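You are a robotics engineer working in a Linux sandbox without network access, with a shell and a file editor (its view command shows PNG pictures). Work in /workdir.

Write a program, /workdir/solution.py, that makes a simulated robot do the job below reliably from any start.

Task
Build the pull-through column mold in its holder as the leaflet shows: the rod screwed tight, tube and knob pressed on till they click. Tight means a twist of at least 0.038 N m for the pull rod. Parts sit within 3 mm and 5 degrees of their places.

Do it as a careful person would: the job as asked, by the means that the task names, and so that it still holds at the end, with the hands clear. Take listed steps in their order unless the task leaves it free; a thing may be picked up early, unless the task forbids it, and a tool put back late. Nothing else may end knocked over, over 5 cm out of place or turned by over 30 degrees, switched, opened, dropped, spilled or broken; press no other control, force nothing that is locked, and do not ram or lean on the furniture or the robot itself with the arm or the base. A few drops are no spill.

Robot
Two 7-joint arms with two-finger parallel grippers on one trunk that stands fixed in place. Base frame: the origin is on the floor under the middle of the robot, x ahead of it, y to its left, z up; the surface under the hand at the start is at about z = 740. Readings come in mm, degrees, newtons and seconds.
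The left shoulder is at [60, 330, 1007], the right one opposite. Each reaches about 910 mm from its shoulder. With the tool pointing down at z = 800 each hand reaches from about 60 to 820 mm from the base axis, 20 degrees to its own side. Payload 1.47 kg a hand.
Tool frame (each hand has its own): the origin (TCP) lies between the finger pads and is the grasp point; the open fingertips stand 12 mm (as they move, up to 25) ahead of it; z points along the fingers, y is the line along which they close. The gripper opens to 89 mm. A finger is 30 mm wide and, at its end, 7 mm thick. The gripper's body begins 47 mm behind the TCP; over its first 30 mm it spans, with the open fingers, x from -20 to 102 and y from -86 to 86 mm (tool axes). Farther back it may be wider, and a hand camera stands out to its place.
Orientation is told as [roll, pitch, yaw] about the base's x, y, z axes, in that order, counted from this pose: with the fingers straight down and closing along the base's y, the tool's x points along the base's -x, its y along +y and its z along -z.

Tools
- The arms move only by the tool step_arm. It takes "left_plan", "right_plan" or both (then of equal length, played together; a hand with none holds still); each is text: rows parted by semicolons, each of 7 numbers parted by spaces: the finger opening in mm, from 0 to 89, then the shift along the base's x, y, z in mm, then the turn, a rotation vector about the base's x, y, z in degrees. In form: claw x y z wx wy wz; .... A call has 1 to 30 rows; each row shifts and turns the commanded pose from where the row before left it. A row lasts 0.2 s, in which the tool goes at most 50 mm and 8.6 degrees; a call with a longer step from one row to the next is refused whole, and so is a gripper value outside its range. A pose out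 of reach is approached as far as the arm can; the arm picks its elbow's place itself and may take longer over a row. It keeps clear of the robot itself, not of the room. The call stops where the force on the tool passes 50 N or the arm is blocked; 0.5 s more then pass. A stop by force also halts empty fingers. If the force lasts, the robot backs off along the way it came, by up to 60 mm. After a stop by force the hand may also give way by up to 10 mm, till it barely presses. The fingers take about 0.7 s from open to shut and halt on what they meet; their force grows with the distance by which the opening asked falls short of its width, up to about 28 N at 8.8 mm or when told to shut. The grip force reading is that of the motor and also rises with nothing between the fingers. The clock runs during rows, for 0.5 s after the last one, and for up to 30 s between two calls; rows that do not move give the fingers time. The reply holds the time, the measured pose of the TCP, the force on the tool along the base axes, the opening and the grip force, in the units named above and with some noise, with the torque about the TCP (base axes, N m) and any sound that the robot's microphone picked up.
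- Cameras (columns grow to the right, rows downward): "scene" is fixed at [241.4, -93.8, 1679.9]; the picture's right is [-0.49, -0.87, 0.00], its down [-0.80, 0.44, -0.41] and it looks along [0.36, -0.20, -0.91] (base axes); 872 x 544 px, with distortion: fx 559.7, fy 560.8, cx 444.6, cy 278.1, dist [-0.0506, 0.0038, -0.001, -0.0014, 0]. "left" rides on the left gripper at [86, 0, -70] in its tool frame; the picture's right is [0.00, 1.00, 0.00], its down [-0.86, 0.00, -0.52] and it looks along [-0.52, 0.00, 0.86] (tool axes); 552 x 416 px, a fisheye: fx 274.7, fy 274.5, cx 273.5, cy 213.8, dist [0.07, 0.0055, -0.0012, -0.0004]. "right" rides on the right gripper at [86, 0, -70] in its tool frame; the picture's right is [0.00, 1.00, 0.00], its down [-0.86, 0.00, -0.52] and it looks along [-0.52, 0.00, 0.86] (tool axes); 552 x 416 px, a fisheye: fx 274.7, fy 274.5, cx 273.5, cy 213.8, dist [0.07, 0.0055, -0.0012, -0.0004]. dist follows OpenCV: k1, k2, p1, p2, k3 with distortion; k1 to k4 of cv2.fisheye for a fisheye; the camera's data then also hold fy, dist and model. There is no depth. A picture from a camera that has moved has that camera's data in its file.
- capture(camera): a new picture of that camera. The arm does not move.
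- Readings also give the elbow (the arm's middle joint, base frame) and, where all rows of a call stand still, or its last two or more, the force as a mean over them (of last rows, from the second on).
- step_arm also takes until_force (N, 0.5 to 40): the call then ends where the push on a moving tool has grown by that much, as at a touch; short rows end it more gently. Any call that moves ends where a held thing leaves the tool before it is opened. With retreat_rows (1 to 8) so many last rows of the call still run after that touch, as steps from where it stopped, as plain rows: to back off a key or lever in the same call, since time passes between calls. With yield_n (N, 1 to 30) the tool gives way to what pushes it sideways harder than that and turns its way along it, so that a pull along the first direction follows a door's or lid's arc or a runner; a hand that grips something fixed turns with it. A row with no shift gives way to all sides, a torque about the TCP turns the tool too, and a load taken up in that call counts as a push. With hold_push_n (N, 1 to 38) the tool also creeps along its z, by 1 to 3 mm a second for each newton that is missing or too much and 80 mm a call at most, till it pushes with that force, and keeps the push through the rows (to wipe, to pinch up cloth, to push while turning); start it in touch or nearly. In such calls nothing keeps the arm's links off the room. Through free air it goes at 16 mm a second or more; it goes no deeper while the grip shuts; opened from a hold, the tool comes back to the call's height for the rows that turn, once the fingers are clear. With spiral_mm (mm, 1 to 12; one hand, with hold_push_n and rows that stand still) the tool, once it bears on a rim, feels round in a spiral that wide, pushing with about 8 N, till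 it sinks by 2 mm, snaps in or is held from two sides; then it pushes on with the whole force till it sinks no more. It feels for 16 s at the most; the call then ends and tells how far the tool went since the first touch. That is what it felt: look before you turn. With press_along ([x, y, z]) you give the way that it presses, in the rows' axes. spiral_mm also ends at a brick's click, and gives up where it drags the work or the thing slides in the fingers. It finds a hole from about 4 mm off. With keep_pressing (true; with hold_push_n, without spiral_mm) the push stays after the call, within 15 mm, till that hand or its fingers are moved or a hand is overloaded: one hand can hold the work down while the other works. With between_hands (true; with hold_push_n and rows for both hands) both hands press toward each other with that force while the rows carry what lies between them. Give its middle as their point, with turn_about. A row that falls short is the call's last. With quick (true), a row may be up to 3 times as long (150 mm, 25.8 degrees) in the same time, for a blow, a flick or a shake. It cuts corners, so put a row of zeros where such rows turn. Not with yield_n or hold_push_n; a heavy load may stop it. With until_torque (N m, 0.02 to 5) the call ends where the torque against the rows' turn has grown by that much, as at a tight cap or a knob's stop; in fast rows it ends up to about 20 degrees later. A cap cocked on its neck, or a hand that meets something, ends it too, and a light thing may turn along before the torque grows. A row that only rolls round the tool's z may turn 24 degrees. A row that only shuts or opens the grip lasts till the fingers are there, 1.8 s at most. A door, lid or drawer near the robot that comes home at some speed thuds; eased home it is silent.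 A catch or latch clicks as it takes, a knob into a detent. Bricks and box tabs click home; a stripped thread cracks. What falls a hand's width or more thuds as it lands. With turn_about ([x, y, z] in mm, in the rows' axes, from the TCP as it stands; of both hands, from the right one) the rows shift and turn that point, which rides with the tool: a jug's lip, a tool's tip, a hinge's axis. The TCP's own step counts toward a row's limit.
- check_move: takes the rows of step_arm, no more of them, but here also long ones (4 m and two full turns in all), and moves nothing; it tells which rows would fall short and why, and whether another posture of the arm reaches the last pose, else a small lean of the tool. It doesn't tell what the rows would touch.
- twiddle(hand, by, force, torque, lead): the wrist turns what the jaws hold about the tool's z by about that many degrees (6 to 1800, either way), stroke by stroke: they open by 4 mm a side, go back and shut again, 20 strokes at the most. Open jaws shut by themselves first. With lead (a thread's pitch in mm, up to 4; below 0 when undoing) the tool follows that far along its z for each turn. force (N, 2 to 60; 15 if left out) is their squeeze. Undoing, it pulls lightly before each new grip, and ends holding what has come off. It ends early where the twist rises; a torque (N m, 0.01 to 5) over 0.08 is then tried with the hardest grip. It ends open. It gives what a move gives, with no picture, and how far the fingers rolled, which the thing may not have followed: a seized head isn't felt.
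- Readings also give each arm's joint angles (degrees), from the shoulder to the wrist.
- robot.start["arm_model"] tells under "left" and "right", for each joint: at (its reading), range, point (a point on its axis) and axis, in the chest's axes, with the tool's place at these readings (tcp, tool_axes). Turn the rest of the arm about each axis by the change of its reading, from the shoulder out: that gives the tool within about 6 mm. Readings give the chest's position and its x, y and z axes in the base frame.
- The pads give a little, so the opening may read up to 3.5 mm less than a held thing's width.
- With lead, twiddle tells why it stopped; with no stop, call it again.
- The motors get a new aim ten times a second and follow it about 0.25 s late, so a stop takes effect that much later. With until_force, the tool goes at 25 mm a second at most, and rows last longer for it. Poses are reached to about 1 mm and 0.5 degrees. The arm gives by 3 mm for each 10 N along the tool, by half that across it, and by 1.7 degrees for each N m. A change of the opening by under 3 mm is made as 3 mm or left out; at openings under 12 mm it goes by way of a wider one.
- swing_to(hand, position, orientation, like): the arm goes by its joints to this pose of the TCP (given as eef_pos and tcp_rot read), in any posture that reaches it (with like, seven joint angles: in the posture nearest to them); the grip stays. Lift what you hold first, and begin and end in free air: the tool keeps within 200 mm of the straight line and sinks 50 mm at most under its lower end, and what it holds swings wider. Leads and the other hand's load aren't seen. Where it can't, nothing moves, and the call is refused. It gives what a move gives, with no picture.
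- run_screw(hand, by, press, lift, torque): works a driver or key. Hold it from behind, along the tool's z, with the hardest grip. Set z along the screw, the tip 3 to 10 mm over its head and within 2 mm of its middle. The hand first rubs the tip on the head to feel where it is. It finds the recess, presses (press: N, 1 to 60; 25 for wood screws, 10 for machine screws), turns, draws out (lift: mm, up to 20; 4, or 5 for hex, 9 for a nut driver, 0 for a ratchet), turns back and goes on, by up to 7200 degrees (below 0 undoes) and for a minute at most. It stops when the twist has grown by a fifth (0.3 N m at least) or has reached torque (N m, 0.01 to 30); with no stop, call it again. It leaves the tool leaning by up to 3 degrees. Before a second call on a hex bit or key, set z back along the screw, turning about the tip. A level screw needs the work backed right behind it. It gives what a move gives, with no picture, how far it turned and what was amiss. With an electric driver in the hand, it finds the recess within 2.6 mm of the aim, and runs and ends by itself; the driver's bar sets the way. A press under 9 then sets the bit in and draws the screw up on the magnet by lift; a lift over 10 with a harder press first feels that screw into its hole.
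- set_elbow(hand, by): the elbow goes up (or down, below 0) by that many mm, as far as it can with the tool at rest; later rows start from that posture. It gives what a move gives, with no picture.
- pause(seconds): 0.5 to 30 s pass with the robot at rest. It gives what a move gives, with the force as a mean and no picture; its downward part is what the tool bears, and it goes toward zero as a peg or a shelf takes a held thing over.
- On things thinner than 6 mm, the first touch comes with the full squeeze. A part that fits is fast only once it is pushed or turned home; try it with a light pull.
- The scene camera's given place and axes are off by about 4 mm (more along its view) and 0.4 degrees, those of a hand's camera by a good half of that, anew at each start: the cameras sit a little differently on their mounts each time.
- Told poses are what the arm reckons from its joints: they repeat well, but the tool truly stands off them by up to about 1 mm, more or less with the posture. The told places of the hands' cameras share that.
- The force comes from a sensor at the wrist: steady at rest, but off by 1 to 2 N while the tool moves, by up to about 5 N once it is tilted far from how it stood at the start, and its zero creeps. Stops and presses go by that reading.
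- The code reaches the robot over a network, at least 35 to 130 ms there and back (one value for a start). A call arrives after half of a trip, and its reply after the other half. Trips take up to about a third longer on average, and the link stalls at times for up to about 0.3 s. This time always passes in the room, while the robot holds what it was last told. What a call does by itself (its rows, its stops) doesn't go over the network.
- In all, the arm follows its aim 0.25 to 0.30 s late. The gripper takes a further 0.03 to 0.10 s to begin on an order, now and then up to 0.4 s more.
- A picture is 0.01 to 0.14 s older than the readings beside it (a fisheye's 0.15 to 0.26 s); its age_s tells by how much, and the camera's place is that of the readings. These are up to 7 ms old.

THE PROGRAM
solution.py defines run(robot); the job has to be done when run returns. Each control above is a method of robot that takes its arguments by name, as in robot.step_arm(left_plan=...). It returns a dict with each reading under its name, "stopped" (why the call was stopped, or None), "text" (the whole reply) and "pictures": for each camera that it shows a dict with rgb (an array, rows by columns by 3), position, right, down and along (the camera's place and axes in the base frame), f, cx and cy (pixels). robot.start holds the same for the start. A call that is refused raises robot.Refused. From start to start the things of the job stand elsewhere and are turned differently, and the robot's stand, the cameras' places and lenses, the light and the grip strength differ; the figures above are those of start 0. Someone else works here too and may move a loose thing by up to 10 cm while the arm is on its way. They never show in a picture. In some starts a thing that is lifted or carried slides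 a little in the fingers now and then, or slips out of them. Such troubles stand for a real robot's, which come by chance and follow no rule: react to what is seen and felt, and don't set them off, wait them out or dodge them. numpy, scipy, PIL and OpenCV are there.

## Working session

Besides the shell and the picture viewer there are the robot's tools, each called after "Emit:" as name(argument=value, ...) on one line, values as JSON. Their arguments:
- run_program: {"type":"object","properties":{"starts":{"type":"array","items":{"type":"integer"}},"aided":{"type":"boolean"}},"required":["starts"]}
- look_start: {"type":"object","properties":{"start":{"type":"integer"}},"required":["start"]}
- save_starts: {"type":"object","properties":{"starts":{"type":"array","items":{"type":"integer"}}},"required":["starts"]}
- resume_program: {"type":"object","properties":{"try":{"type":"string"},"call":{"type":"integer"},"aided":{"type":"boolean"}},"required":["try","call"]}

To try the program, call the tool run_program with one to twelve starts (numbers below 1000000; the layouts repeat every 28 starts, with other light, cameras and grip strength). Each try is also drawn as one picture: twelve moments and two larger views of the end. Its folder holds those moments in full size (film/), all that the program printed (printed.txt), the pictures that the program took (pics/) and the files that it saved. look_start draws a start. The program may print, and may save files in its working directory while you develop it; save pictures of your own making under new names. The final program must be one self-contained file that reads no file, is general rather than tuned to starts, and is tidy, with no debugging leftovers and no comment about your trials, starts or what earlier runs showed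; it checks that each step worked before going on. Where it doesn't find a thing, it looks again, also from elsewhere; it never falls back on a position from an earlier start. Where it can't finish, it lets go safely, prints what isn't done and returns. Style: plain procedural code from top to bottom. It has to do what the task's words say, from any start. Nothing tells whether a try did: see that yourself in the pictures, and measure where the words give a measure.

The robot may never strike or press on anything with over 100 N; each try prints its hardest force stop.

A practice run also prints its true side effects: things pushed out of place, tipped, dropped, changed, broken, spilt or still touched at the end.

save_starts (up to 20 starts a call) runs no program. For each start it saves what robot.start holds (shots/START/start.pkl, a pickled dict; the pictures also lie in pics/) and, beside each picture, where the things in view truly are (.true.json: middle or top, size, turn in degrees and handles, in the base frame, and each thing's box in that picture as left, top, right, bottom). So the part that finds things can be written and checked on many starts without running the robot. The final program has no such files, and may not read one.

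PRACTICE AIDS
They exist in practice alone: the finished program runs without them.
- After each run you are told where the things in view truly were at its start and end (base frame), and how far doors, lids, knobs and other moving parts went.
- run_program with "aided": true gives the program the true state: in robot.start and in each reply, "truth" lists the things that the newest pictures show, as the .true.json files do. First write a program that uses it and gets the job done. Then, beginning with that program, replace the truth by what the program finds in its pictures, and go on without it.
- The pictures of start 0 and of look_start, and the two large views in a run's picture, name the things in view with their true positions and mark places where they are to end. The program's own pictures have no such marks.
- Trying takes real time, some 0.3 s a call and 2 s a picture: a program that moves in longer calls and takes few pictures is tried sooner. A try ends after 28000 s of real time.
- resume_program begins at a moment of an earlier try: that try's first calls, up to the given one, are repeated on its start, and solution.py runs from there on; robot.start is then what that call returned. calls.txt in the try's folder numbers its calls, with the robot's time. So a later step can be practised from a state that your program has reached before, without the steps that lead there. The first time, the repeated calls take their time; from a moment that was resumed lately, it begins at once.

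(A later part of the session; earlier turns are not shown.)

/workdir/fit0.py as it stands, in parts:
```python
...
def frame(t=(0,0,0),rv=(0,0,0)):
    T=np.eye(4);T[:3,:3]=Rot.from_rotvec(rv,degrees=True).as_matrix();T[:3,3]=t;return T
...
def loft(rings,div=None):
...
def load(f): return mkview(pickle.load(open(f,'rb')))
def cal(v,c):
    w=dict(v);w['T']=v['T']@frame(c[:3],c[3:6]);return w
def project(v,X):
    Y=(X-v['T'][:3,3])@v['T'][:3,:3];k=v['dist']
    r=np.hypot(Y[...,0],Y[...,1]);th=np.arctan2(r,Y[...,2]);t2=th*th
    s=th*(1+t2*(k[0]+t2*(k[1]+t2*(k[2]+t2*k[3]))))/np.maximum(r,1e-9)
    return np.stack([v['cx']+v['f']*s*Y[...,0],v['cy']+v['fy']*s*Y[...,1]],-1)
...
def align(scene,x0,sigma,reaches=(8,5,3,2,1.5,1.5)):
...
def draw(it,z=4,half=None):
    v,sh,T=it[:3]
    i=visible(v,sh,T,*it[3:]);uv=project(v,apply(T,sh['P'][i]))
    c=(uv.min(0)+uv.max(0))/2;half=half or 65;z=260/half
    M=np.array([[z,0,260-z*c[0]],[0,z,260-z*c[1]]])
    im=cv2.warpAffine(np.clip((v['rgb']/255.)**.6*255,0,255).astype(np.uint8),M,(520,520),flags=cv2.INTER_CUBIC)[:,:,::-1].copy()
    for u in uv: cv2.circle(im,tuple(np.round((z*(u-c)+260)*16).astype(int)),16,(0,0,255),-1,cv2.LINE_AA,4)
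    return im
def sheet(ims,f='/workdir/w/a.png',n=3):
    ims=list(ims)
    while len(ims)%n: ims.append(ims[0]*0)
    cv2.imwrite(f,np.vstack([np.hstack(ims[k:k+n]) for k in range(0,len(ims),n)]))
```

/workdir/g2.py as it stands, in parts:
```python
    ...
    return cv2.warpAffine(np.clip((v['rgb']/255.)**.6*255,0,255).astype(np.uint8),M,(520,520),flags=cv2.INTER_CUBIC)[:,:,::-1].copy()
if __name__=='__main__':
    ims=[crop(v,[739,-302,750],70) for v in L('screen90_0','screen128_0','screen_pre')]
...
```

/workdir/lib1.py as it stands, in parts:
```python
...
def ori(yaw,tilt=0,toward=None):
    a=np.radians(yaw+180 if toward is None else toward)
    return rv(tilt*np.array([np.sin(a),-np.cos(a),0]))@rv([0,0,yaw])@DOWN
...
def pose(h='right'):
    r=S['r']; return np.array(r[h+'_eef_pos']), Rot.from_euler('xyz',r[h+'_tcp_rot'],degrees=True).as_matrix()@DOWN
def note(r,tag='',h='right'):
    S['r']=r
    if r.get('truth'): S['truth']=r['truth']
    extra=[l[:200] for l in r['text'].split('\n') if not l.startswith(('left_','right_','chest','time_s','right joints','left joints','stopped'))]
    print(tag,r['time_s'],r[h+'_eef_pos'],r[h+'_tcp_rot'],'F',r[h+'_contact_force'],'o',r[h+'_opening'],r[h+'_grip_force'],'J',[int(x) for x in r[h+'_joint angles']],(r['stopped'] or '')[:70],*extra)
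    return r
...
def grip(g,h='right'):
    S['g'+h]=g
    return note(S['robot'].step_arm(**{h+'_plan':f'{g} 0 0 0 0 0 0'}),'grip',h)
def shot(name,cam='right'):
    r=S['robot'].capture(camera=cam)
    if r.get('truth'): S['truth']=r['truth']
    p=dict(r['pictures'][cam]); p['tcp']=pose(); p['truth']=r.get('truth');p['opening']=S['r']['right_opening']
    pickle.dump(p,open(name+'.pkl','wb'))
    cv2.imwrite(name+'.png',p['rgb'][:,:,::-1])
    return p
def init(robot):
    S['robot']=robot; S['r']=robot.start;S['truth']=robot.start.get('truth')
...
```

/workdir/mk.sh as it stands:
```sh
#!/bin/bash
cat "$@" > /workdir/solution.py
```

View /workdir/w/a.png

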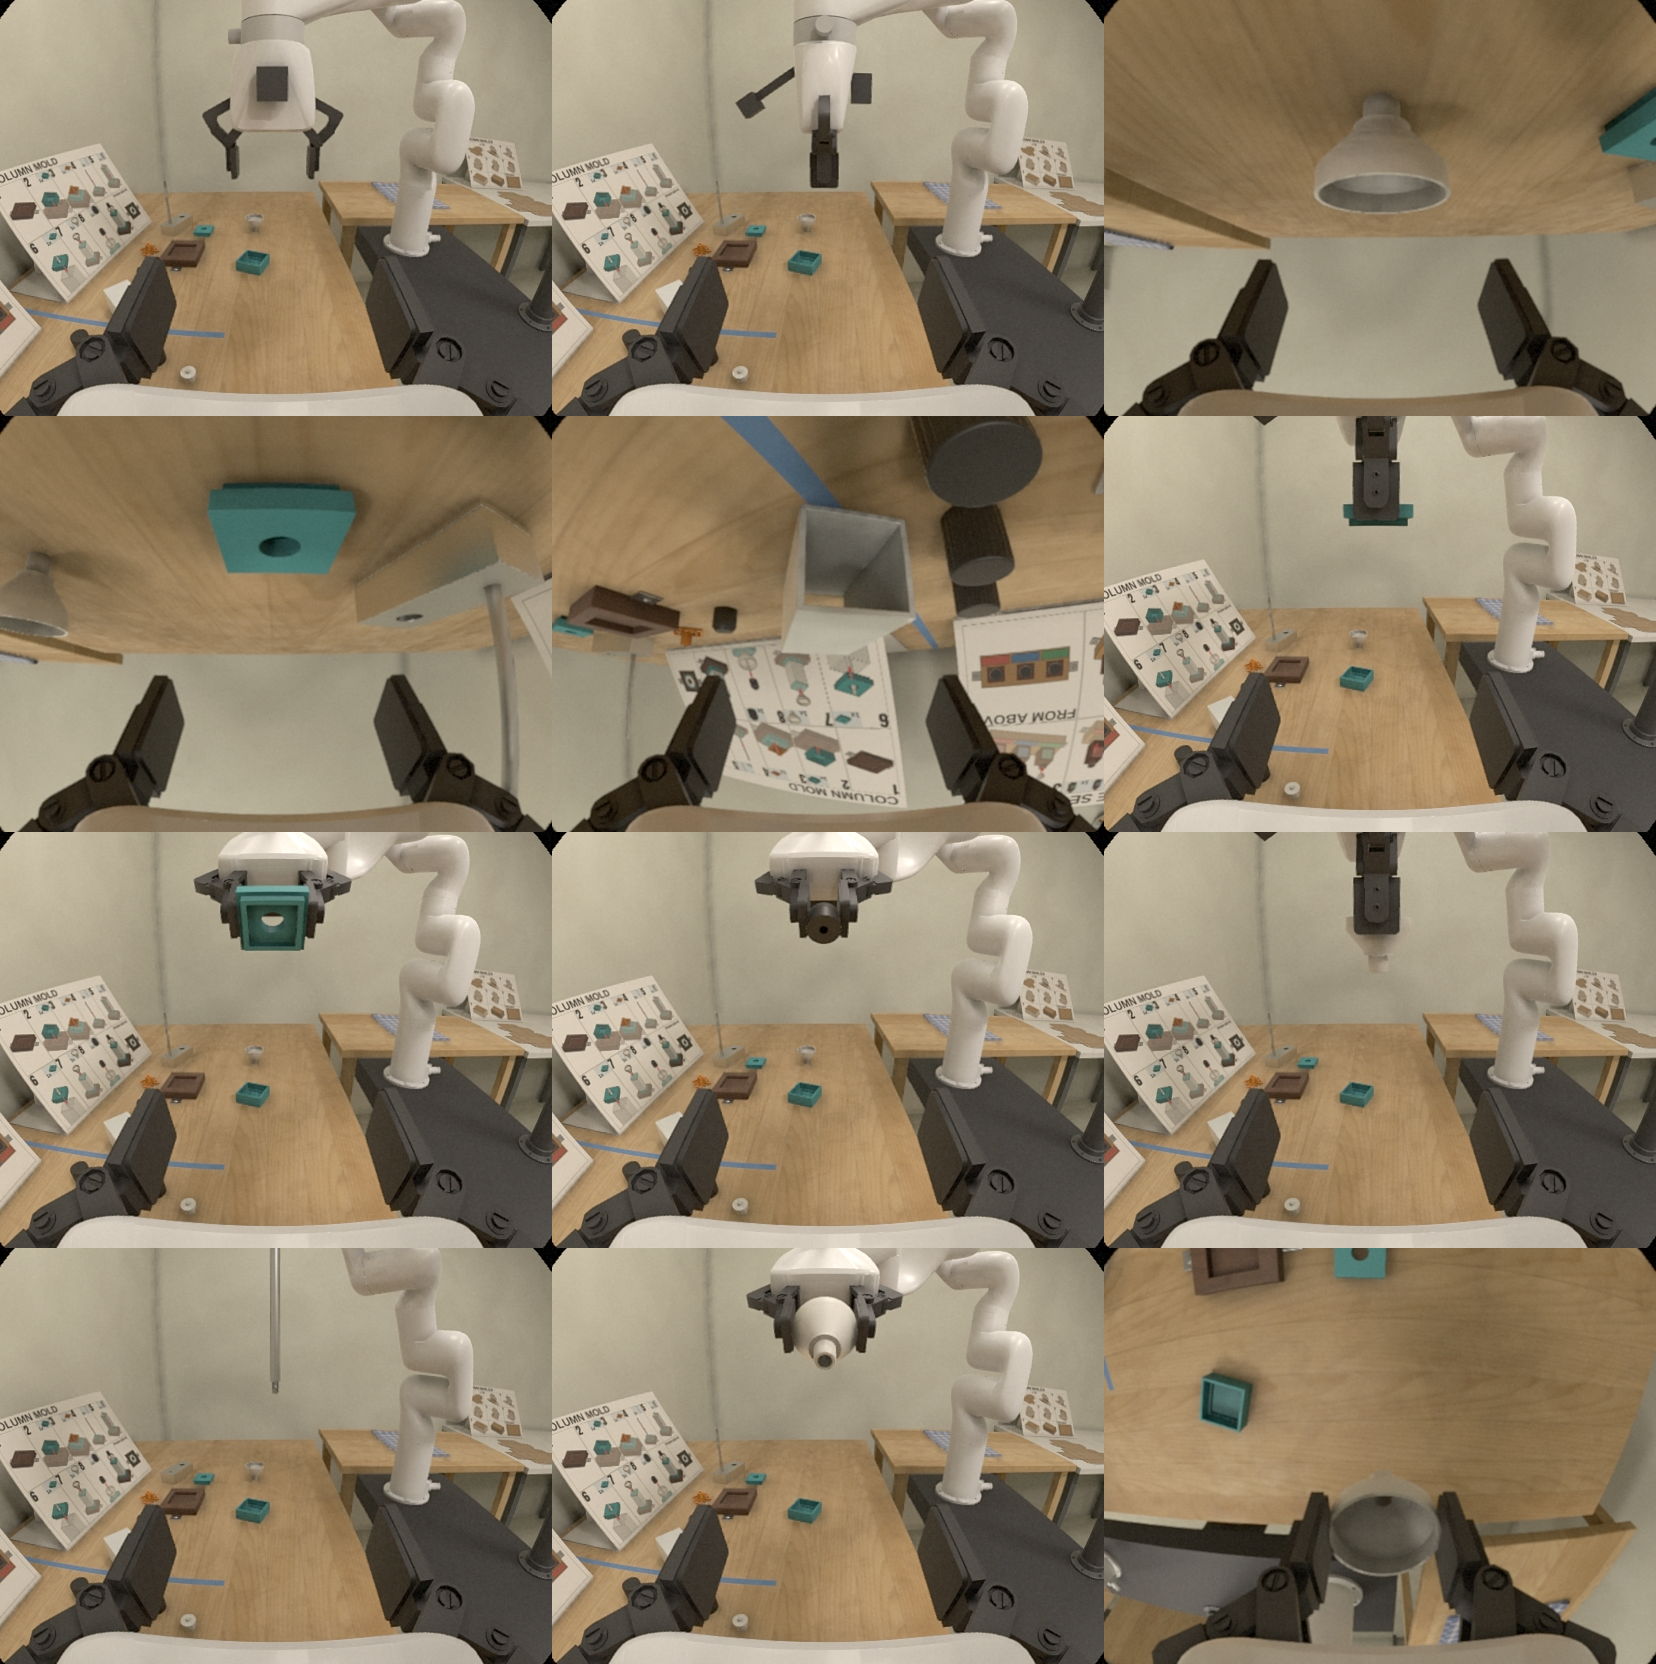

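```bash
cd /workdir; cat > g3.py <<'E'
from fit0 import *
d='runs/007_start0/'
C=np.array([-1.74,-.52,1.62,-.28,-.03,-.04])
def plane(v,c,r,dn,u0,u1,v0,v1,res,step):
    U,V=np.meshgrid(np.arange(u0,u1,res),np.arange(v0,v1,res))
    uv=project(v,np.array(c,float)+U[...,None]*np.array(r,float)+V[...,None]*np.array(dn,float)).astype(np.float32)
    im=cv2.remap(v['rgb'],uv[...,0],uv[...,1],cv2.INTER_CUBIC)
    im=np.clip((im/255.)**.7*255,0,255).astype(np.uint8)[:,:,::-1].copy();o=im.copy()
    for k in range(-400,400,step):
        x=int(round((k-u0)/res));y=int(round((k-v0)/res))
        cv2.line(o,(x,0),(x,2000),(255,0,0),1);cv2.line(o,(0,y),(2000,y),(255,0,0),1)
    im=cv2.addWeighted(im,.75,o,.25,0)
    for k in range(-400,400,step*2):
        x=int(round((k-u0)/res));y=int(round((k-v0)/res))
        cv2.putText(im,str(k),(x,12),0,.4,(0,0,255));cv2.putText(im,str(k),(0,y),0,.4,(0,0,255))
    return im
if __name__=='__main__':
    ims=[]
    v=load(d+'grip90.pkl');p,R=v['tcp'];ims.append(plane(v,p,R[:,1],R[:,2],-120,120,-230,40,.45,10))
    v=load(d+'grip180.pkl');p,R=v['tcp'];ims.append(plane(v,p,R[:,0],R[:,2],-100,140,-230,40,.45,10))
    v=load(d+'rod_left0.pkl');p,R=v['tcp'];ims.append(plane(v,p,R[:,0],R[:,2],-24,24,115,169,.09,5)[:600,:534])
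    v=load(d+'cone_left0.pkl');p,R=v['tcp'];ims.append(plane(v,p,R[:,0],R[:,2],-32,32,-5,67,.12,5)[:600,:534])
    v=load(d+'lid_left0.pkl');p,R=v['tcp'];ims.append(plane(v,p+[0,25,0],[1,0,0],R[:,2],-32,32,-15,57,.12,5)[:600,:534])
    v=load(d+'rod_left2.pkl');p,R=v['tcp'];ims.append(plane(v,p,R[:,0],R[:,2],-32,32,-15,57,.12,5)[:600,:534])
    v=cal(load(d+'cone270_side.pkl'),C);ims[-1]=plane(v,[472,-429,740],[1,0,0],[0,0,-1],-32,32,-62,10,.12,5)[:600,:534]
    print([i.shape for i in ims])
    sheet(ims)
E
python3 g3.py
```

```text
[(600, 534, 3), (600, 534, 3), (600, 534, 3), (600, 534, 3), (600, 534, 3), (600, 534, 3)]
```

View /workdir/w/a.png

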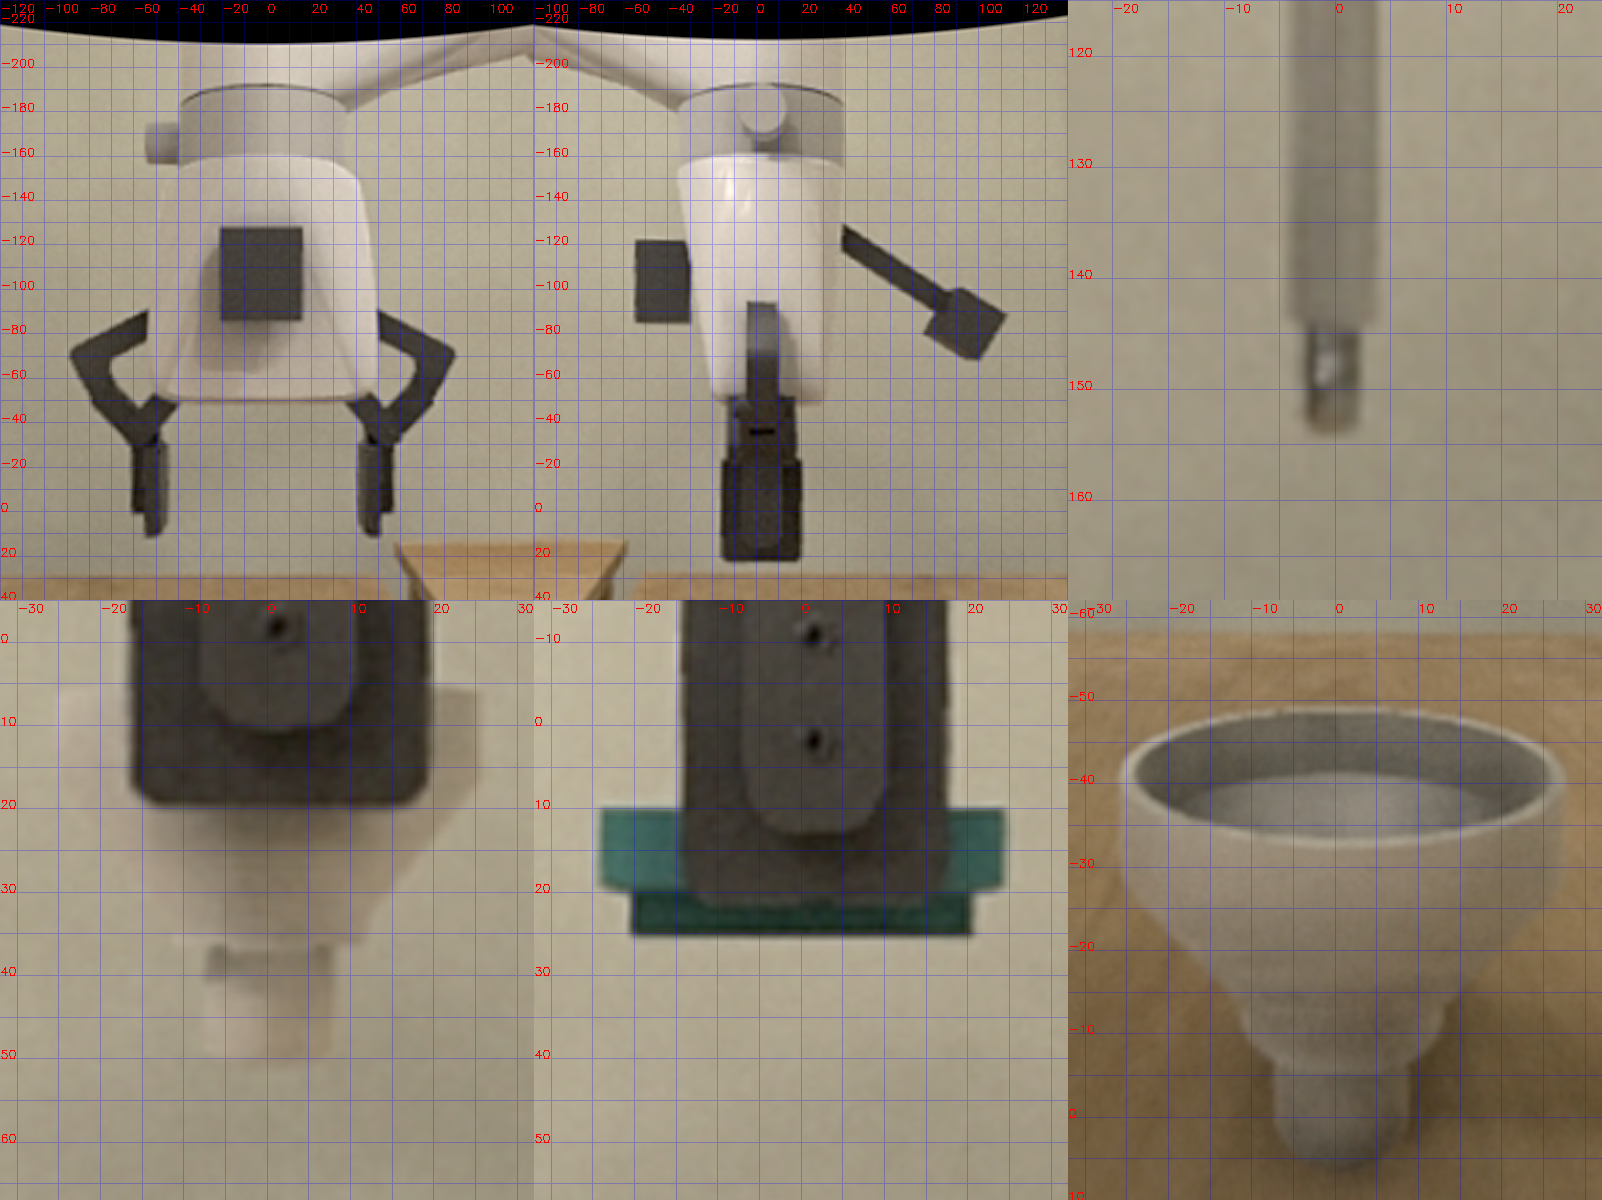

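```bash
cd /workdir
cat > g4.py <<'E'
from fit0 import *
np.set_printoptions(precision=2,suppress=True,linewidth=150)
C=np.array([-1.74,-.52,1.62,-.28,-.03,-.04])
def L(r,*n): return [cal(load(f'runs/00{r}_start0/'+x+'.pkl'),C) for x in n]
ims=[]
def go(name,V,shape,pose0,dims,half,tilt=None,show=(0,-1)):
    div=loft(shape(*dims))['div']
    def scene(x):
        sh=loft(shape(*x[4:]),div);T=frame([x[0],x[1],x[2]],[0,0,x[3]])
        if tilt is not None: T=T@tilt
        return [(v,sh,T) for v in V]
    x,s,sd=align(scene,list(pose0)+list(dims),[3,3,1,3]+[1]*len(dims),(5,4,3,2,1.5,1.5))
    print(name,x,round(s,2),sd,sep='\n  ')
    sc=scene(x);ims.extend(draw(sc[k],half=half) for k in show)
go('cup',L(6,'cup160_0','cup160_1','cup205_0','cup205_1','cup_pre')+L(5,'cup20a','cup20b','cup20c'),lambda o,h,i,l,j,f:[(0,0,0),(0,o,o),(h,o,o),(h,i,i),(l,i,i),(l,j,j),(f,j,j),(f,0,0)],[464,-240,740,70],[29,25,25.5,9,22,4],90,show=(0,5))
go('lid',L(6,'lid150_0','lid90_0','lid_pre')+L(7,'lid270_side'),lambda s,l,o,h,r:[(6,r),(6,19,19),(0,19,19),(0,s,s),(l,s,s),(l,o,o),(h,o,o),(h,r),(6,r),(6,19,19)][1:],[616,-412,740,88],[21.5,6,25,16,8.2],90,show=(3,))
go('screen',L(6,'screen90_0','screen128_0','screen_pre'),lambda o,t,r,h,b:[(0,0,0),(0,o,o),(t,o,o),(t,r),(h,r),(h,b),(10,b),(10,0)],[739,-302,740,38],[21,3,7.5,20,3],70,show=(2,))
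go('cone',L(6,'cone90_0','cone90_1','cone180_0','cone180_1','cone270_0','cone270_1')+L(7,'cone270_side','cone180_side'),lambda s,a,c,b,e,R,h,i,k:[(0,5.5),(0,s),(a,s),(a,c),(b,c),(e,R),(h,R),(h,i),(k,i),(16,5.5),(0,5.5),(0,s)][:-1],[472,-429,740,0],[7.7,14,11.5,17,34,26,44,24,35],80,show=(6,2))
go('knob',L(6,'knob135_0','knob135_1','knob200_0','knob200_1','knob_pre'),lambda r,h:[(0,0),(0,r),(h,r),(h,0)],[706,-186,740,0],[12,22],50,show=(1,))
go('tube',L(6,'tube152_0','tube152_1','tube242_0','tube242_1')+L(7,'tube152_side'),lambda o,h,i:[(0,i,i),(-h,i,i),(-h,o,o),(h,o,o),(h,i,i),(0,i,i)],[669,-52,765,-28],[25,50,22],110,tilt=frame(rv=[0,90,0]),show=(4,3))
sheet(ims)
E
python3 g4.py
```

```text
cup
  [ 463.4  -238.55  738.64   69.86   28.59   24.44   25.32    8.78   21.13    5.25]
  0.52
  [0.03 0.02 0.16 0.06 0.03 0.17 0.03 0.18 0.04 0.2 ]
lid
  [ 616.14 -410.24  740.48   88.76   20.92    5.91   24.38   15.14    8.32]
  0.67
  [0.03 0.03 0.11 0.12 0.15 0.14 0.03 0.12 0.03]
screen
  [ 738.99 -300.14  738.1    38.56   20.85    3.31    7.51   19.39    2.84]
  0.62
  [0.04 0.05 0.21 0.19 0.05 0.23 0.03 0.2  0.03]
cone
  [ 472.59 -428.34  739.07   -0.41    7.28   14.19   11.79   17.47   33.45   25.21   44.69   24.69   34.42]
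  0.42
  [0.05 0.05 0.22 3.26 0.19 0.39 0.3  0.49 0.29 0.06 0.22 0.06 0.25]
knob
  [ 706.1  -184.38  738.36   -0.14   11.42   19.12]
  0.56
  [0.07 0.04 0.18 2.07 0.04 0.22]
tube
  [667.92 -51.17 765.08 -29.04  24.8   50.38  22.2 ]
  0.13
  [0.18 0.15 0.19 0.29 0.12 0.19 0.27]
```

View /workdir/w/a.png

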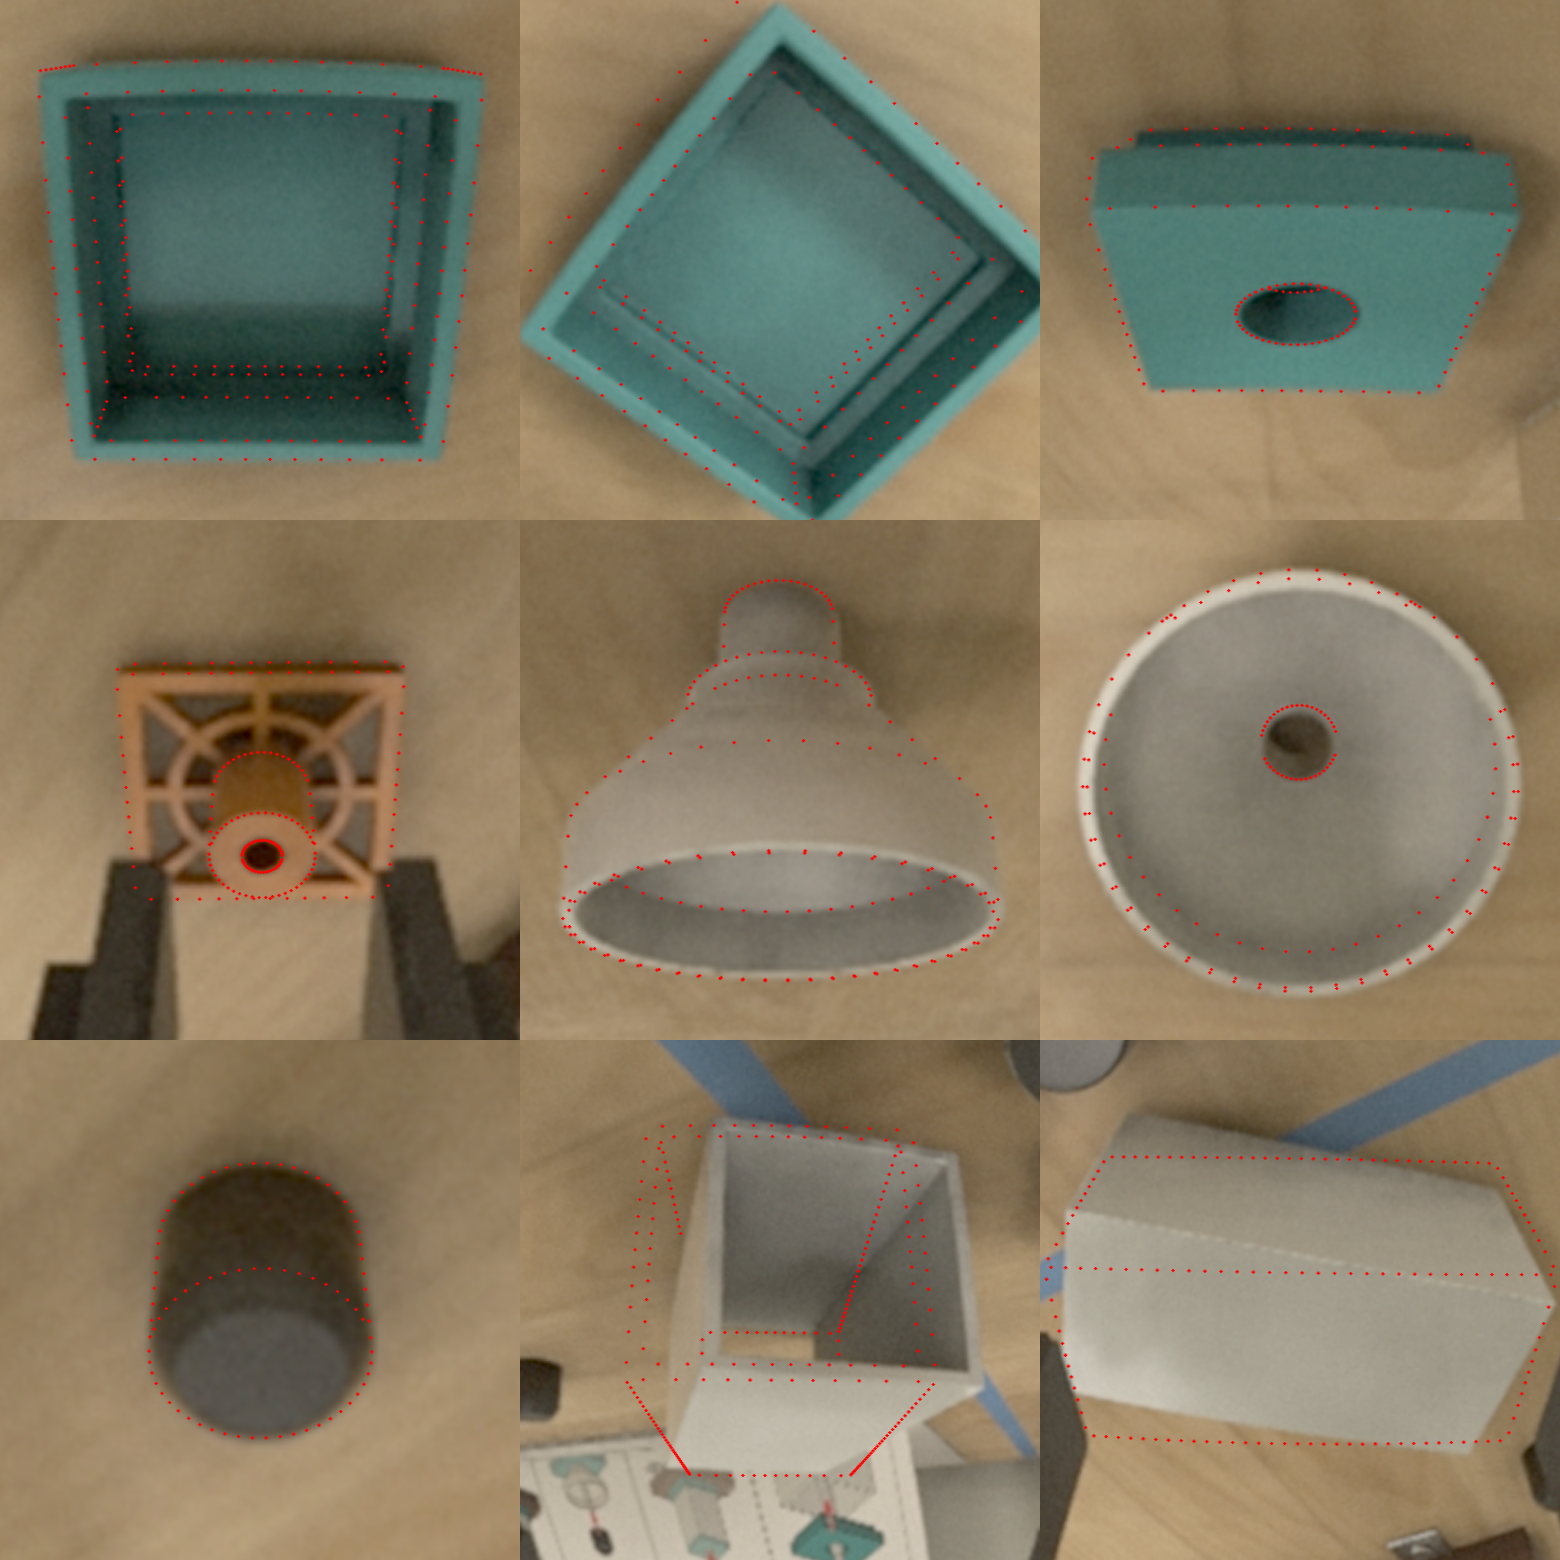

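```bash
cd /workdir; cat > g5.py <<'E'
from fit0 import *
np.set_printoptions(precision=2,suppress=True,linewidth=150)
C=np.array([-1.74,-.52,1.62,-.28,-.03,-.04])
def L(r,*n): return [load(f'runs/00{r}_start0/'+x+'.pkl') for x in n]
SH=dict(cup=loft([(0,0,0),(0,29,29),(25,29,29),(25,25.5,25.5),(9,25.5,25.5),(9,21.5,21.5),(5,21.5,21.5),(5,0,0)]),
lid=loft([(6,19,19),(0,19,19),(0,21.5,21.5),(6,21.5,21.5),(6,25,25),(16,25,25),(16,8.4),(6,8.4),(6,19,19)]),
screen=loft([(0,0,0),(0,21,21),(3,21,21),(3,7.5),(20,7.5),(20,2.8),(10,2.8),(10,0)]),
knob=loft([(0,0),(0,12),(19,12),(22,10),(22,0)]),
holder=loft([(0,0,0),(0,44,49),(19,44,49),(19,29.6,29.6),(10,29.6,29.6),(10,0,0)]))
sets=[('cup',L(6,'cup160_0','cup160_1','cup205_0','cup205_1','cup_pre'),[464,-240,70]),
('cup',L(5,'cup20a','cup20b','cup20c'),[464,-240,70]),('cup',L(4,'foot_cup'),[464,-240,70]),
('lid',L(6,'lid150_0','lid90_0','lid_pre')+L(7,'lid270_side')+L(4,'guide_lid'),[616,-412,88]),
('screen',L(6,'screen90_0','screen128_0','screen_pre')+L(4,'pattern_screen'),[739,-302,38]),
('holder',L(5,*[f'cal{k}' for k in range(6)])+L(4,'holder'),[639,-279,0]),
]
for n,V,p in sets:
    for v in V:
        sc=lambda x:[(cal(v,C),SH[n],frame([x[0],x[1],x[2]],[0,0,x[3]]))]
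        x,s,sd=align(sc,[p[0],p[1],740,p[2]],[5,5,5,3],(12,10,8,5,4,3,2,1.5,1.5))
        told=np.linalg.inv(np.block([[v['tcp'][1],v['tcp'][0][:,None]],[np.array([[0,0,0,1]])]]))@v['T']
        print(n,x-[p[0],p[1],740,p[2]],round(s,2),told[:3,3],v['age_s'])
E
python3 g5.py
```

```text
cup [-1.27  1.57 -2.91 -0.21] 0.64 [ 85.95  -0.74 -71.05] 0.217
cup [-2.1   2.08 -3.35 -0.19] 0.69 [ 85.85  -0.3  -70.75] 0.215
cup [-1.17  0.28 -3.19 -0.25] 0.65 [ 86.32  -0.   -70.9 ] 0.222
cup [-1.47  0.54 -3.75 -0.11] 0.71 [ 86.33  -0.07 -70.85] 0.227
cup [-1.87  1.74 -3.29 -0.35] 0.66 [ 86.07  -0.55 -71.25] 0.217
cup [-0.18  1.72 -2.59  0.01] 0.61 [ 85.07  -0.01 -70.9 ] 0.21
cup [-2.61  0.93  3.49 -0.4 ] 0.4 [ 85.2   -0.07 -71.1 ] 0.218
cup [ 1.73  6.08 -2.96 -0.05] 0.8 [ 85.31   0.3  -71.  ] 0.216
cup [ 2.63  0.72 -3.18 -0.09] 0.58 [ 85.2    0.28 -71.1 ] 0.225
lid [-0.74  1.83 -2.8   0.68] 0.98 [ 86.02  -1.   -70.8 ] 0.226
lid [ 0.52  2.85 -1.95  0.68] 0.92 [ 85.33  -0.55 -71.05] 0.208
lid [ 0.17  3.77 -2.9   0.88] 0.91 [ 85.32  -0.53 -71.05] 0.201
lid [ 0.8  -1.19 -2.04  0.52] 0.88 [ 85.17   0.55 -71.01] 0.214
lid [ 1.93 -0.06 -2.6   0.5 ] 0.93 [ 85.18   0.6  -70.65] 0.211
screen [ 0.97  2.41 -0.76  0.14] 0.78 [ 85.5   -0.57 -70.8 ] 0.224
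screen [ 0.14  1.65 -0.94  0.02] 0.8 [ 85.88  -0.68 -70.9 ] 0.209
screen [-0.65  2.67 -3.94  0.27] 0.78 [ 85.83  -0.62 -71.45] 0.202
screen [ 1.84  0.69 -1.01  0.16] 0.77 [ 85.25   0.58 -70.7 ] 0.226
holder [ 1.1  -0.67  1.22  0.18] 0.77 [ 84.82   0.2  -71.05] 0.2
holder [ 0.27 -0.24 -0.09  0.27] 0.84 [ 85.02   0.3  -70.95] 0.222
holder [ 0.1  -0.35  0.14  0.13] 0.79 [ 85.5  -0.3 -70.9] 0.199
holder [0.81 0.05 0.69 0.28] 0.73 [ 86.52  -0.15 -70.65] 0.198
holder [-0.67 -0.13 -0.99  0.28] 0.66 [ 86.22  -0.45 -70.85] 0.22
holder [0.66 0.33 0.74 0.25] 0.79 [ 86.1    0.73 -71.  ] 0.23
holder [ 0.48 -0.88  1.57  0.14] 0.73 [ 85.12   0.67 -70.85] 0.23
```

```bash
cd /workdir; cat > g6.py <<'E'
from fit0 import *
import glob
np.set_printoptions(precision=2,suppress=True,linewidth=150)
for run in ['004','005','006','007']:
    A=[];b=[];Q=[];nm=[]
    for f in sorted(glob.glob(f'runs/{run}_start0/*.pkl')):
        if 'left' in f or 'grip' in f: continue
        v=load(f);p,R=v['tcp'];A.append(np.c_[R,np.eye(3)]);b.append(v['T'][:3,3]-p);Q.append(Rot.from_matrix(R.T@v['T'][:3,:3]));nm.append(f)
    A=np.concatenate(A);b=np.concatenate(b)
    x=np.linalg.lstsq(np.r_[A,np.eye(6)[3:]*.05],np.r_[b,0,0,0],rcond=None)[0];e=(b-A@x).reshape(-1,3)
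    Q=Rot.concatenate(Q);m=Q.mean()
    print(run,x,e.std(0),np.abs(e).max(0),m.as_rotvec(degrees=True),(m.inv()*Q).as_rotvec(degrees=True).std(0))
E
python3 g6.py
cat > g7.py <<'E'
from fit0 import *
np.set_printoptions(precision=2,suppress=True,linewidth=150)
def L(r,*n): return [load(f'runs/00{r}_start0/'+x+'.pkl') for x in n]
for gam in [1,2.2]:
  sets=[(L(6,'cup160_0','cup160_1','cup205_0','cup205_1','cup_pre'),lambda o,i:[(0,0,0),(0,o,o),(25,o,o),(25,i,i),(9,i,i),(9,0,0)],[463.4,-238.5,70],[29,25.5]),
  (L(6,'lid150_0','lid90_0','lid_pre')+L(7,'lid270_side'),lambda o,r:[(0,0,0),(0,21.5,21.5),(6,21.5,21.5),(6,o,o),(16,o,o),(16,r),(6,r)],[616,-410,88.7],[24.5,8.3]),
  (L(6,'screen90_0','screen128_0','screen_pre'),lambda o,r:[(0,0,0),(0,o,o),(3,o,o),(3,7.5),(20,7.5),(20,r),(10,r),(10,0)],[739,-300,38.5],[21,2.8]),
  (L(6,'knob135_0','knob135_1','knob200_0','knob200_1','knob_pre'),lambda r,t:[(0,0),(0,r),(19,r),(22,t),(22,0)],[706,-184.4,0],[12,9]),
  (L(5,*[f'cal{k}' for k in range(6)]),lambda h,p:[(0,0,0),(0,44,49),(h,44,49),(h,p,p),(10,p,p),(10,0,0)],[639.3,-279.2,0.3],[19,29.6])]
  for s in sets:
    for v in s[0]: v['img']=cv2.GaussianBlur(((v['rgb']/128.)**gam*128).astype(np.float32),(0,0),.7)
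  div=[loft(s[1](*s[3]))['div'] for s in sets]
  def scene(x):
    out=[]
    for k,s in enumerate(sets):
        y=x[6+5*k:11+5*k];sh=loft(s[1](*y[3:]),div[k]);T=frame([y[0],y[1],740],[0,0,y[2]])
        out+=[(cal(v,x[:6]),sh,T) for v in s[0]]
    return out
  x0=[-1.74,-.52,1.62,-.28,-.03,-.04]+sum([s[2]+s[3] for s in sets],[])
  x,s,sd=align(scene,x0,[3]*3+[.3]*3+[3,3,3,1,1]*5,(4,3,2,1.5,1.5))
  print(gam,s,x[:6],sd[:6]);print(x[6:].reshape(-1,5))
E
python3 g7.py
```

```text
004 [ 85.15   1.07 -70.24   0.01  -0.64   0.71] [0.17 0.16 0.2 ] [0.46 0.28 0.3 ] [-24.42 -24.45  87.6 ] [0.03 0.05 0.06]
005 [ 85.65   0.05 -73.45   0.55   0.32  -2.44] [0.16 0.14 0.18] [0.33 0.27 0.39] [-24.36 -24.45  87.63] [0.02 0.03 0.03]
006 [ 85.69  -0.01 -69.82   0.55   0.36   1.15] [0.14 0.17 0.23] [0.31 0.42 0.77] [-24.35 -24.41  87.62] [0.04 0.04 0.04]
007 [ 85.85   0.16 -69.88   0.53   0.58   1.22] [0.16 0.18 0.2 ] [0.3  0.28 0.34] [-24.33 -24.42  87.62] [0.05 0.04 0.02]
1 0.65337193 [-2.4  -0.63 -0.75 -0.54  0.1  -0.02] [0.06 0.06 0.06 0.02 0.02 0.03]
[[ 463.91 -238.41   69.86   28.64   25.48]
 [ 616.47 -409.86   88.94   24.71    8.52]
 [ 739.82 -300.5    38.4    20.91    2.91]
 [ 706.38 -183.93    0.09   11.35    9.31]
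 [ 639.11 -279.08    0.33   20.56   29.77]]
2.2 0.56567585 [-2.39 -0.36 -0.86 -0.48  0.12 -0.11] [0.06 0.06 0.07 0.02 0.02 0.03]
[[ 463.71 -238.38   69.97   28.73   25.66]
 [ 616.3  -409.59   88.9    24.73    8.66]
 [ 739.7  -300.38   38.12   21.03    3.2 ]
 [ 706.38 -184.17   -0.22   11.62   10.01]
 [ 639.09 -279.04    0.42   20.92   30.01]]
```

```bash
cd /workdir
cat > e5.py <<'E'
def tip(g): return -30+np.sqrt(55**2-((g-18)/2)**2)
def exact(p,R,off=0,n=6):
    p=np.array(p,float);goal=p+R[:,2]*off
    for k in range(n):
        q,Q=pose();e=goal-(q+Q[:,2]*off);a=Rot.from_matrix(R@Q.T).as_rotvec(degrees=True)
        if np.linalg.norm(e[:2])<.25 and np.linalg.norm(a)<.45: break
        if np.linalg.norm(a)<.45: go(q+e,Q)
        else: go(p,R)
def run(robot):
    init(robot)
    go([420,200,1100],ori(0),h='left')
    note(robot.swing_to(hand='right',position=[480,-330,1050],orientation=[0,0,180],like=[0,0,0,100,0,90,0]),'swing')
    for d in [.4,.4,.5,.5,.7,.7,1,-.4,-.4,-.7]: note(robot.step_arm(right_plan=f'89 {d} 0 0 0 0 0'),f'x{d}')
    for d in [.4,.4,.5,.5,.7,-.4,-.4,-.7]: note(robot.step_arm(right_plan=f'89 0 {d} 0 0 0 0'),f'y{d}')
    for d in [.2,.2,-.2]: note(robot.step_arm(right_plan=f'89 0 0 5 0 0 0;89 {d} {d} -5 0 0 0'),f'zxy{d}')
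    H=[638.55,-279.45];RH=ori(180.3)
    print('CUP')
    c=[463.35,-238.8];R=ori(159.9)
    go(c+[850],R,g=72);go(c+[775.3],R,v=20);grip(48)
    go(c+[850],R);shot('cup_hand');go(H+[850],RH);go(H+[800],RH);exact(H+[800],RH,30)
    go(H+[780],RH,v=2,until_force=4);grip(66);go(H+[860],RH);shot('cup_in')
    print('SCREEN')
    c=[739.25,-300.85];R=ori(218.4)
    go(c+[860],R,g=30);go(c+[775],R,v=20);grip(0)
    go(c+[850],R);shot('screen_hand');go(H+[850],RH);go(H+[815],RH);exact(H+[815],RH,30)
    go(H+[780],RH,v=2,until_force=4);grip(22);go(H+[860],RH);shot('screen_in');go(H+[960],RH)
    print('ROD')
    c=[715,-411.6];R=ori(180)
    go(c+[960],R,g=25);go(c+[897],R,v=20);grip(0)
    go(c+[960],R);shot('rod_hand');go(H+[960],RH);go(H+[935],RH);exact(H+[935],RH,153);shot('rod_over')
    go(H+[910],RH,v=1.5,until_force=3);shot('rod_in')
    r=note(robot.twiddle(hand='right',by=720,lead=0.8,torque=0.05),'tw');print(r['text']);print(r.keys());shot('rod_tw')
E
./mk.sh lib1.py e5.py
cat > g8.py <<'E'
from fit0 import *
np.set_printoptions(precision=2,suppress=True,linewidth=150)
C=np.array([-2.4,-.63,-.75,-.54,.1,-.02])
def L(r,*n): return [cal(load(f'runs/00{r}_start0/'+x+'.pkl'),C) for x in n]
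V=L(6,'tube152_0','tube152_1','tube242_0','tube242_1')+L(7,'tube152_side')
shape=lambda o,h,i:[(0,i,i),(-h,i,i),(-h,o,o),(h,o,o),(h,i,i),(0,i,i)]
div=loft(shape(25,50,22))['div']
def scene(x):
    sh=loft(shape(*x[4:]),div);T=frame(x[:3],[0,0,x[3]])@frame(rv=[0,90,0])
    return [(v,sh,T) for v in V]
print(align(scene,[669,-50.5,765,-37,25,50,22],[3,3,1,3,1,1,1],(10,8,5,4,3,2,1.5,1.5)))
E
python3 g8.py
```

```text
(array([667.77, -48.05, 764.59, -40.95,  24.94,  49.93,  22.66]), np.float32(0.70169854), array([0.03, 0.02, 0.04, 0.03, 0.02, 0.03, 0.05]))
```

Emit:
run_program(starts=[0], aided=true)

```text
start 0: the program ran to its end; ended at 119 s after 74 calls; force stops 0; side effects: none; picture: runs/008_start0/film.png
truly, at the start (base frame, mm): foot cup middle [464.0, -240.0, 752.0], turned 70.0 degrees; pattern screen middle [739.0, -302.0, 750.0], turned 38.0 degrees; guide lid middle [616.0, -412.0, 748.0], turned 88.0 degrees; pouring cone middle [472.0, -429.0, 762.0], turned 146.0 degrees; pull rod middle [715.0, -413.0, 821.0], turned 72.0 degrees; square tube middle [669.0, -52.0, 765.0], turned -28.0 degrees; pull knob middle [706.0, -186.0, 751.0], turned 46.0 degrees; dripper middle [533.0, 60.0, 752.0], turned 90.0 degrees; bottle cap middle [593.0, 30.0, 755.0], turned 90.0 degrees; dripper middle [533.0, 120.0, 752.0], turned 90.0 degrees; bottle cap middle [658.0, 30.0, 755.0], turned 90.0 degrees; dripper middle [533.0, 180.0, 752.0], turned 90.0 degrees; bottle cap middle [723.0, 30.0, 755.0], turned 90.0 degrees; parts block middle [705.0, -443.0, 755.0], turned -108.0 degrees
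truly, at the end (base frame, mm): foot cup middle [638.0, -280.0, 762.0], turned 89.0 degrees; pattern screen middle [638.0, -280.0, 765.0], turned -1.0 degrees; guide lid middle [616.0, -412.0, 748.0], turned 88.0 degrees; pouring cone middle [472.0, -429.0, 762.0], turned 146.0 degrees; pull rod middle [638.0, -280.0, 847.0], turned 73.0 degrees; square tube middle [669.0, -52.0, 765.0], turned -28.0 degrees; pull knob middle [706.0, -186.0, 751.0], turned 46.0 degrees; parts block middle [705.0, -443.0, 755.0], turned -108.0 degrees; column mold leaflet middle [916.0, -283.0, 873.0], turned -92.0 degrees; bottle cap middle [658.0, 30.0, 755.0], turned 90.0 degrees; bottle cap middle [593.0, 30.0, 755.0], turned 90.0 degrees; bottle cap middle [723.0, 30.0, 755.0], turned 90.0 degrees; dripper middle [533.0, 180.0, 752.0], turned 90.0 degrees; dripper middle [533.0, 120.0, 752.0], turned 90.0 degrees; dripper middle [533.0, 60.0, 752.0], turned 90.0 degrees; rosemary scent bottle middle [548.0, 395.0, 788.0], turned -87.0 degrees
 [-0.1, -0.3, -0.1] o 7.8 28.0 J [-8, 41, 2, 58, -1, 80, -6] 
go 63.7 [638.7, -278.5, 959.9] [0.2, 0.1, -179.7] F [-0.1, 0.0, -0.2] o 7.8 28.7 J [0, 21, 5, 89, -2, 68, 6] 
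go 64.6 [638.5, -279.4, 935.0] [-0.2, 0.3, -179.7] F [0.0, 0.1, -0.5] o 7.8 27.8 J [0, 22, 5, 92, -2, 64, 6] 
go 65.3 [637.9, -280.7, 934.6] [-0.2, 0.2, -179.7] F [-0.2, 0.1, -0.4] o 7.8 28.0 J [0, 22, 5, 93, -2, 64, 5] 
go 66.1 [638.0, -280.5, 934.7] [-0.2, 0.3, -179.7] F [-0.2, 0.1, -0.6] o 7.8 28.3 J [0, 22, 5, 92, -2, 64, 5] 
go 66.9 [637.4, -278.9, 935.6] [-0.2, 0.3, -179.7] F [0.2, -0.1, -0.4] o 7.8 27.9 J [0, 22, 5, 92, -2, 64, 6] 
go 67.6 [637.8, -280.6, 935.4] [-0.2, 0.2, -179.7] F [0.0, -0.2, -0.4] o 7.8 28.1 J [0, 22, 5, 92, -2, 64, 5] 
go 68.4 [638.6, -279.7, 933.7] [-0.2, 0.2, -179.7] F [-0.1, 0.1, -0.2] o 7.8 28.2 J [0, 22, 5, 92, -2, 64, 6] 
go 69.2 [637.8, -280.8, 935.5] [-0.2, 0.2, -179.7] F [0.0, 0.3, -0.6] o 7.8 28.5 J [0, 22, 5, 92, -2, 64, 5] 
go 71.9 [638.0, -279.7, 925.2] [-0.2, 0.3, -179.7] F [0.1, -0.1, 0.5] o 7.8 28.0 J [0, 22, 5, 93, -2, 63, 6] stopped in row 10 (right hand): the force on the tool changed by as mu
tw 118.5 [637.7, -279.6, 923.7] [-0.3, -0.8, -179.6] F [0.2, -0.1, -0.2] o 14.1 0.1 J [2, 23, 2, 92, 0, 64, 5]  fingers rolled: 720.0 strokes: 6
time_s: 118.5
left_eef_pos: [420.0, 200.4, 1099.8]
left_tcp_rot: [0.0, 0.0, 0.0]
left_contact_force: [-0.1, 0.2, 0.3]
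left_mean force: [-0.2, 0.29, 0.28]
left_moment: [-0.02, -0.01, 0.0]
left_opening: 88.8
left_grip_force: 0.0
left_joint angles: [15.1, -18.2, 3.9, 113.6, 1.2, 84.6, -161.4]
left_elbow: [19.0, 337.0, 1302.0]
right_eef_pos: [637.7, -279.6, 923.7]
right_tcp_rot: [-0.3, -0.8, -179.6]
right_contact_force: [0.2, -0.1, -0.2]
right_mean force: [0.07, 0.04, -0.14]
right_moment: [0.01, 0.02, 0.0]
right_opening: 14.1
right_grip_force: 0.1
right_joint angles: [2.5, 23.7, 2.9, 92.7, -0.9, 64.3, 5.1]
right_elbow: [226.0, -319.9, 1254.1]
chest position: [-0.1, 0.2, 1006.9]
chest axes: [[1.0, 0.0, 0.0], [0.0, 1.0, 0.0], [0.0, 0.0, 1.0]]
fingers rolled: 720.0
strokes: 6
dict_keys(['stopped', 'text', 'time_s', 'left_eef_pos', 'left_tcp_rot', 'left_contact_force', 'left_mean force', 'left_moment', 'left_opening', 'left_grip_force', 'left_joint angles', 'left_elbow', 'right_eef_pos', 'right_tcp_rot', 'right_contact_force', 'right_mean force', 'right_moment', 'right_opening', 'right_grip_force', 'right_joint angles', 'right_elbow', 'chest position', 'chest axes', 'fingers rolled', 'strokes', 'truth', 'pictures'])
```

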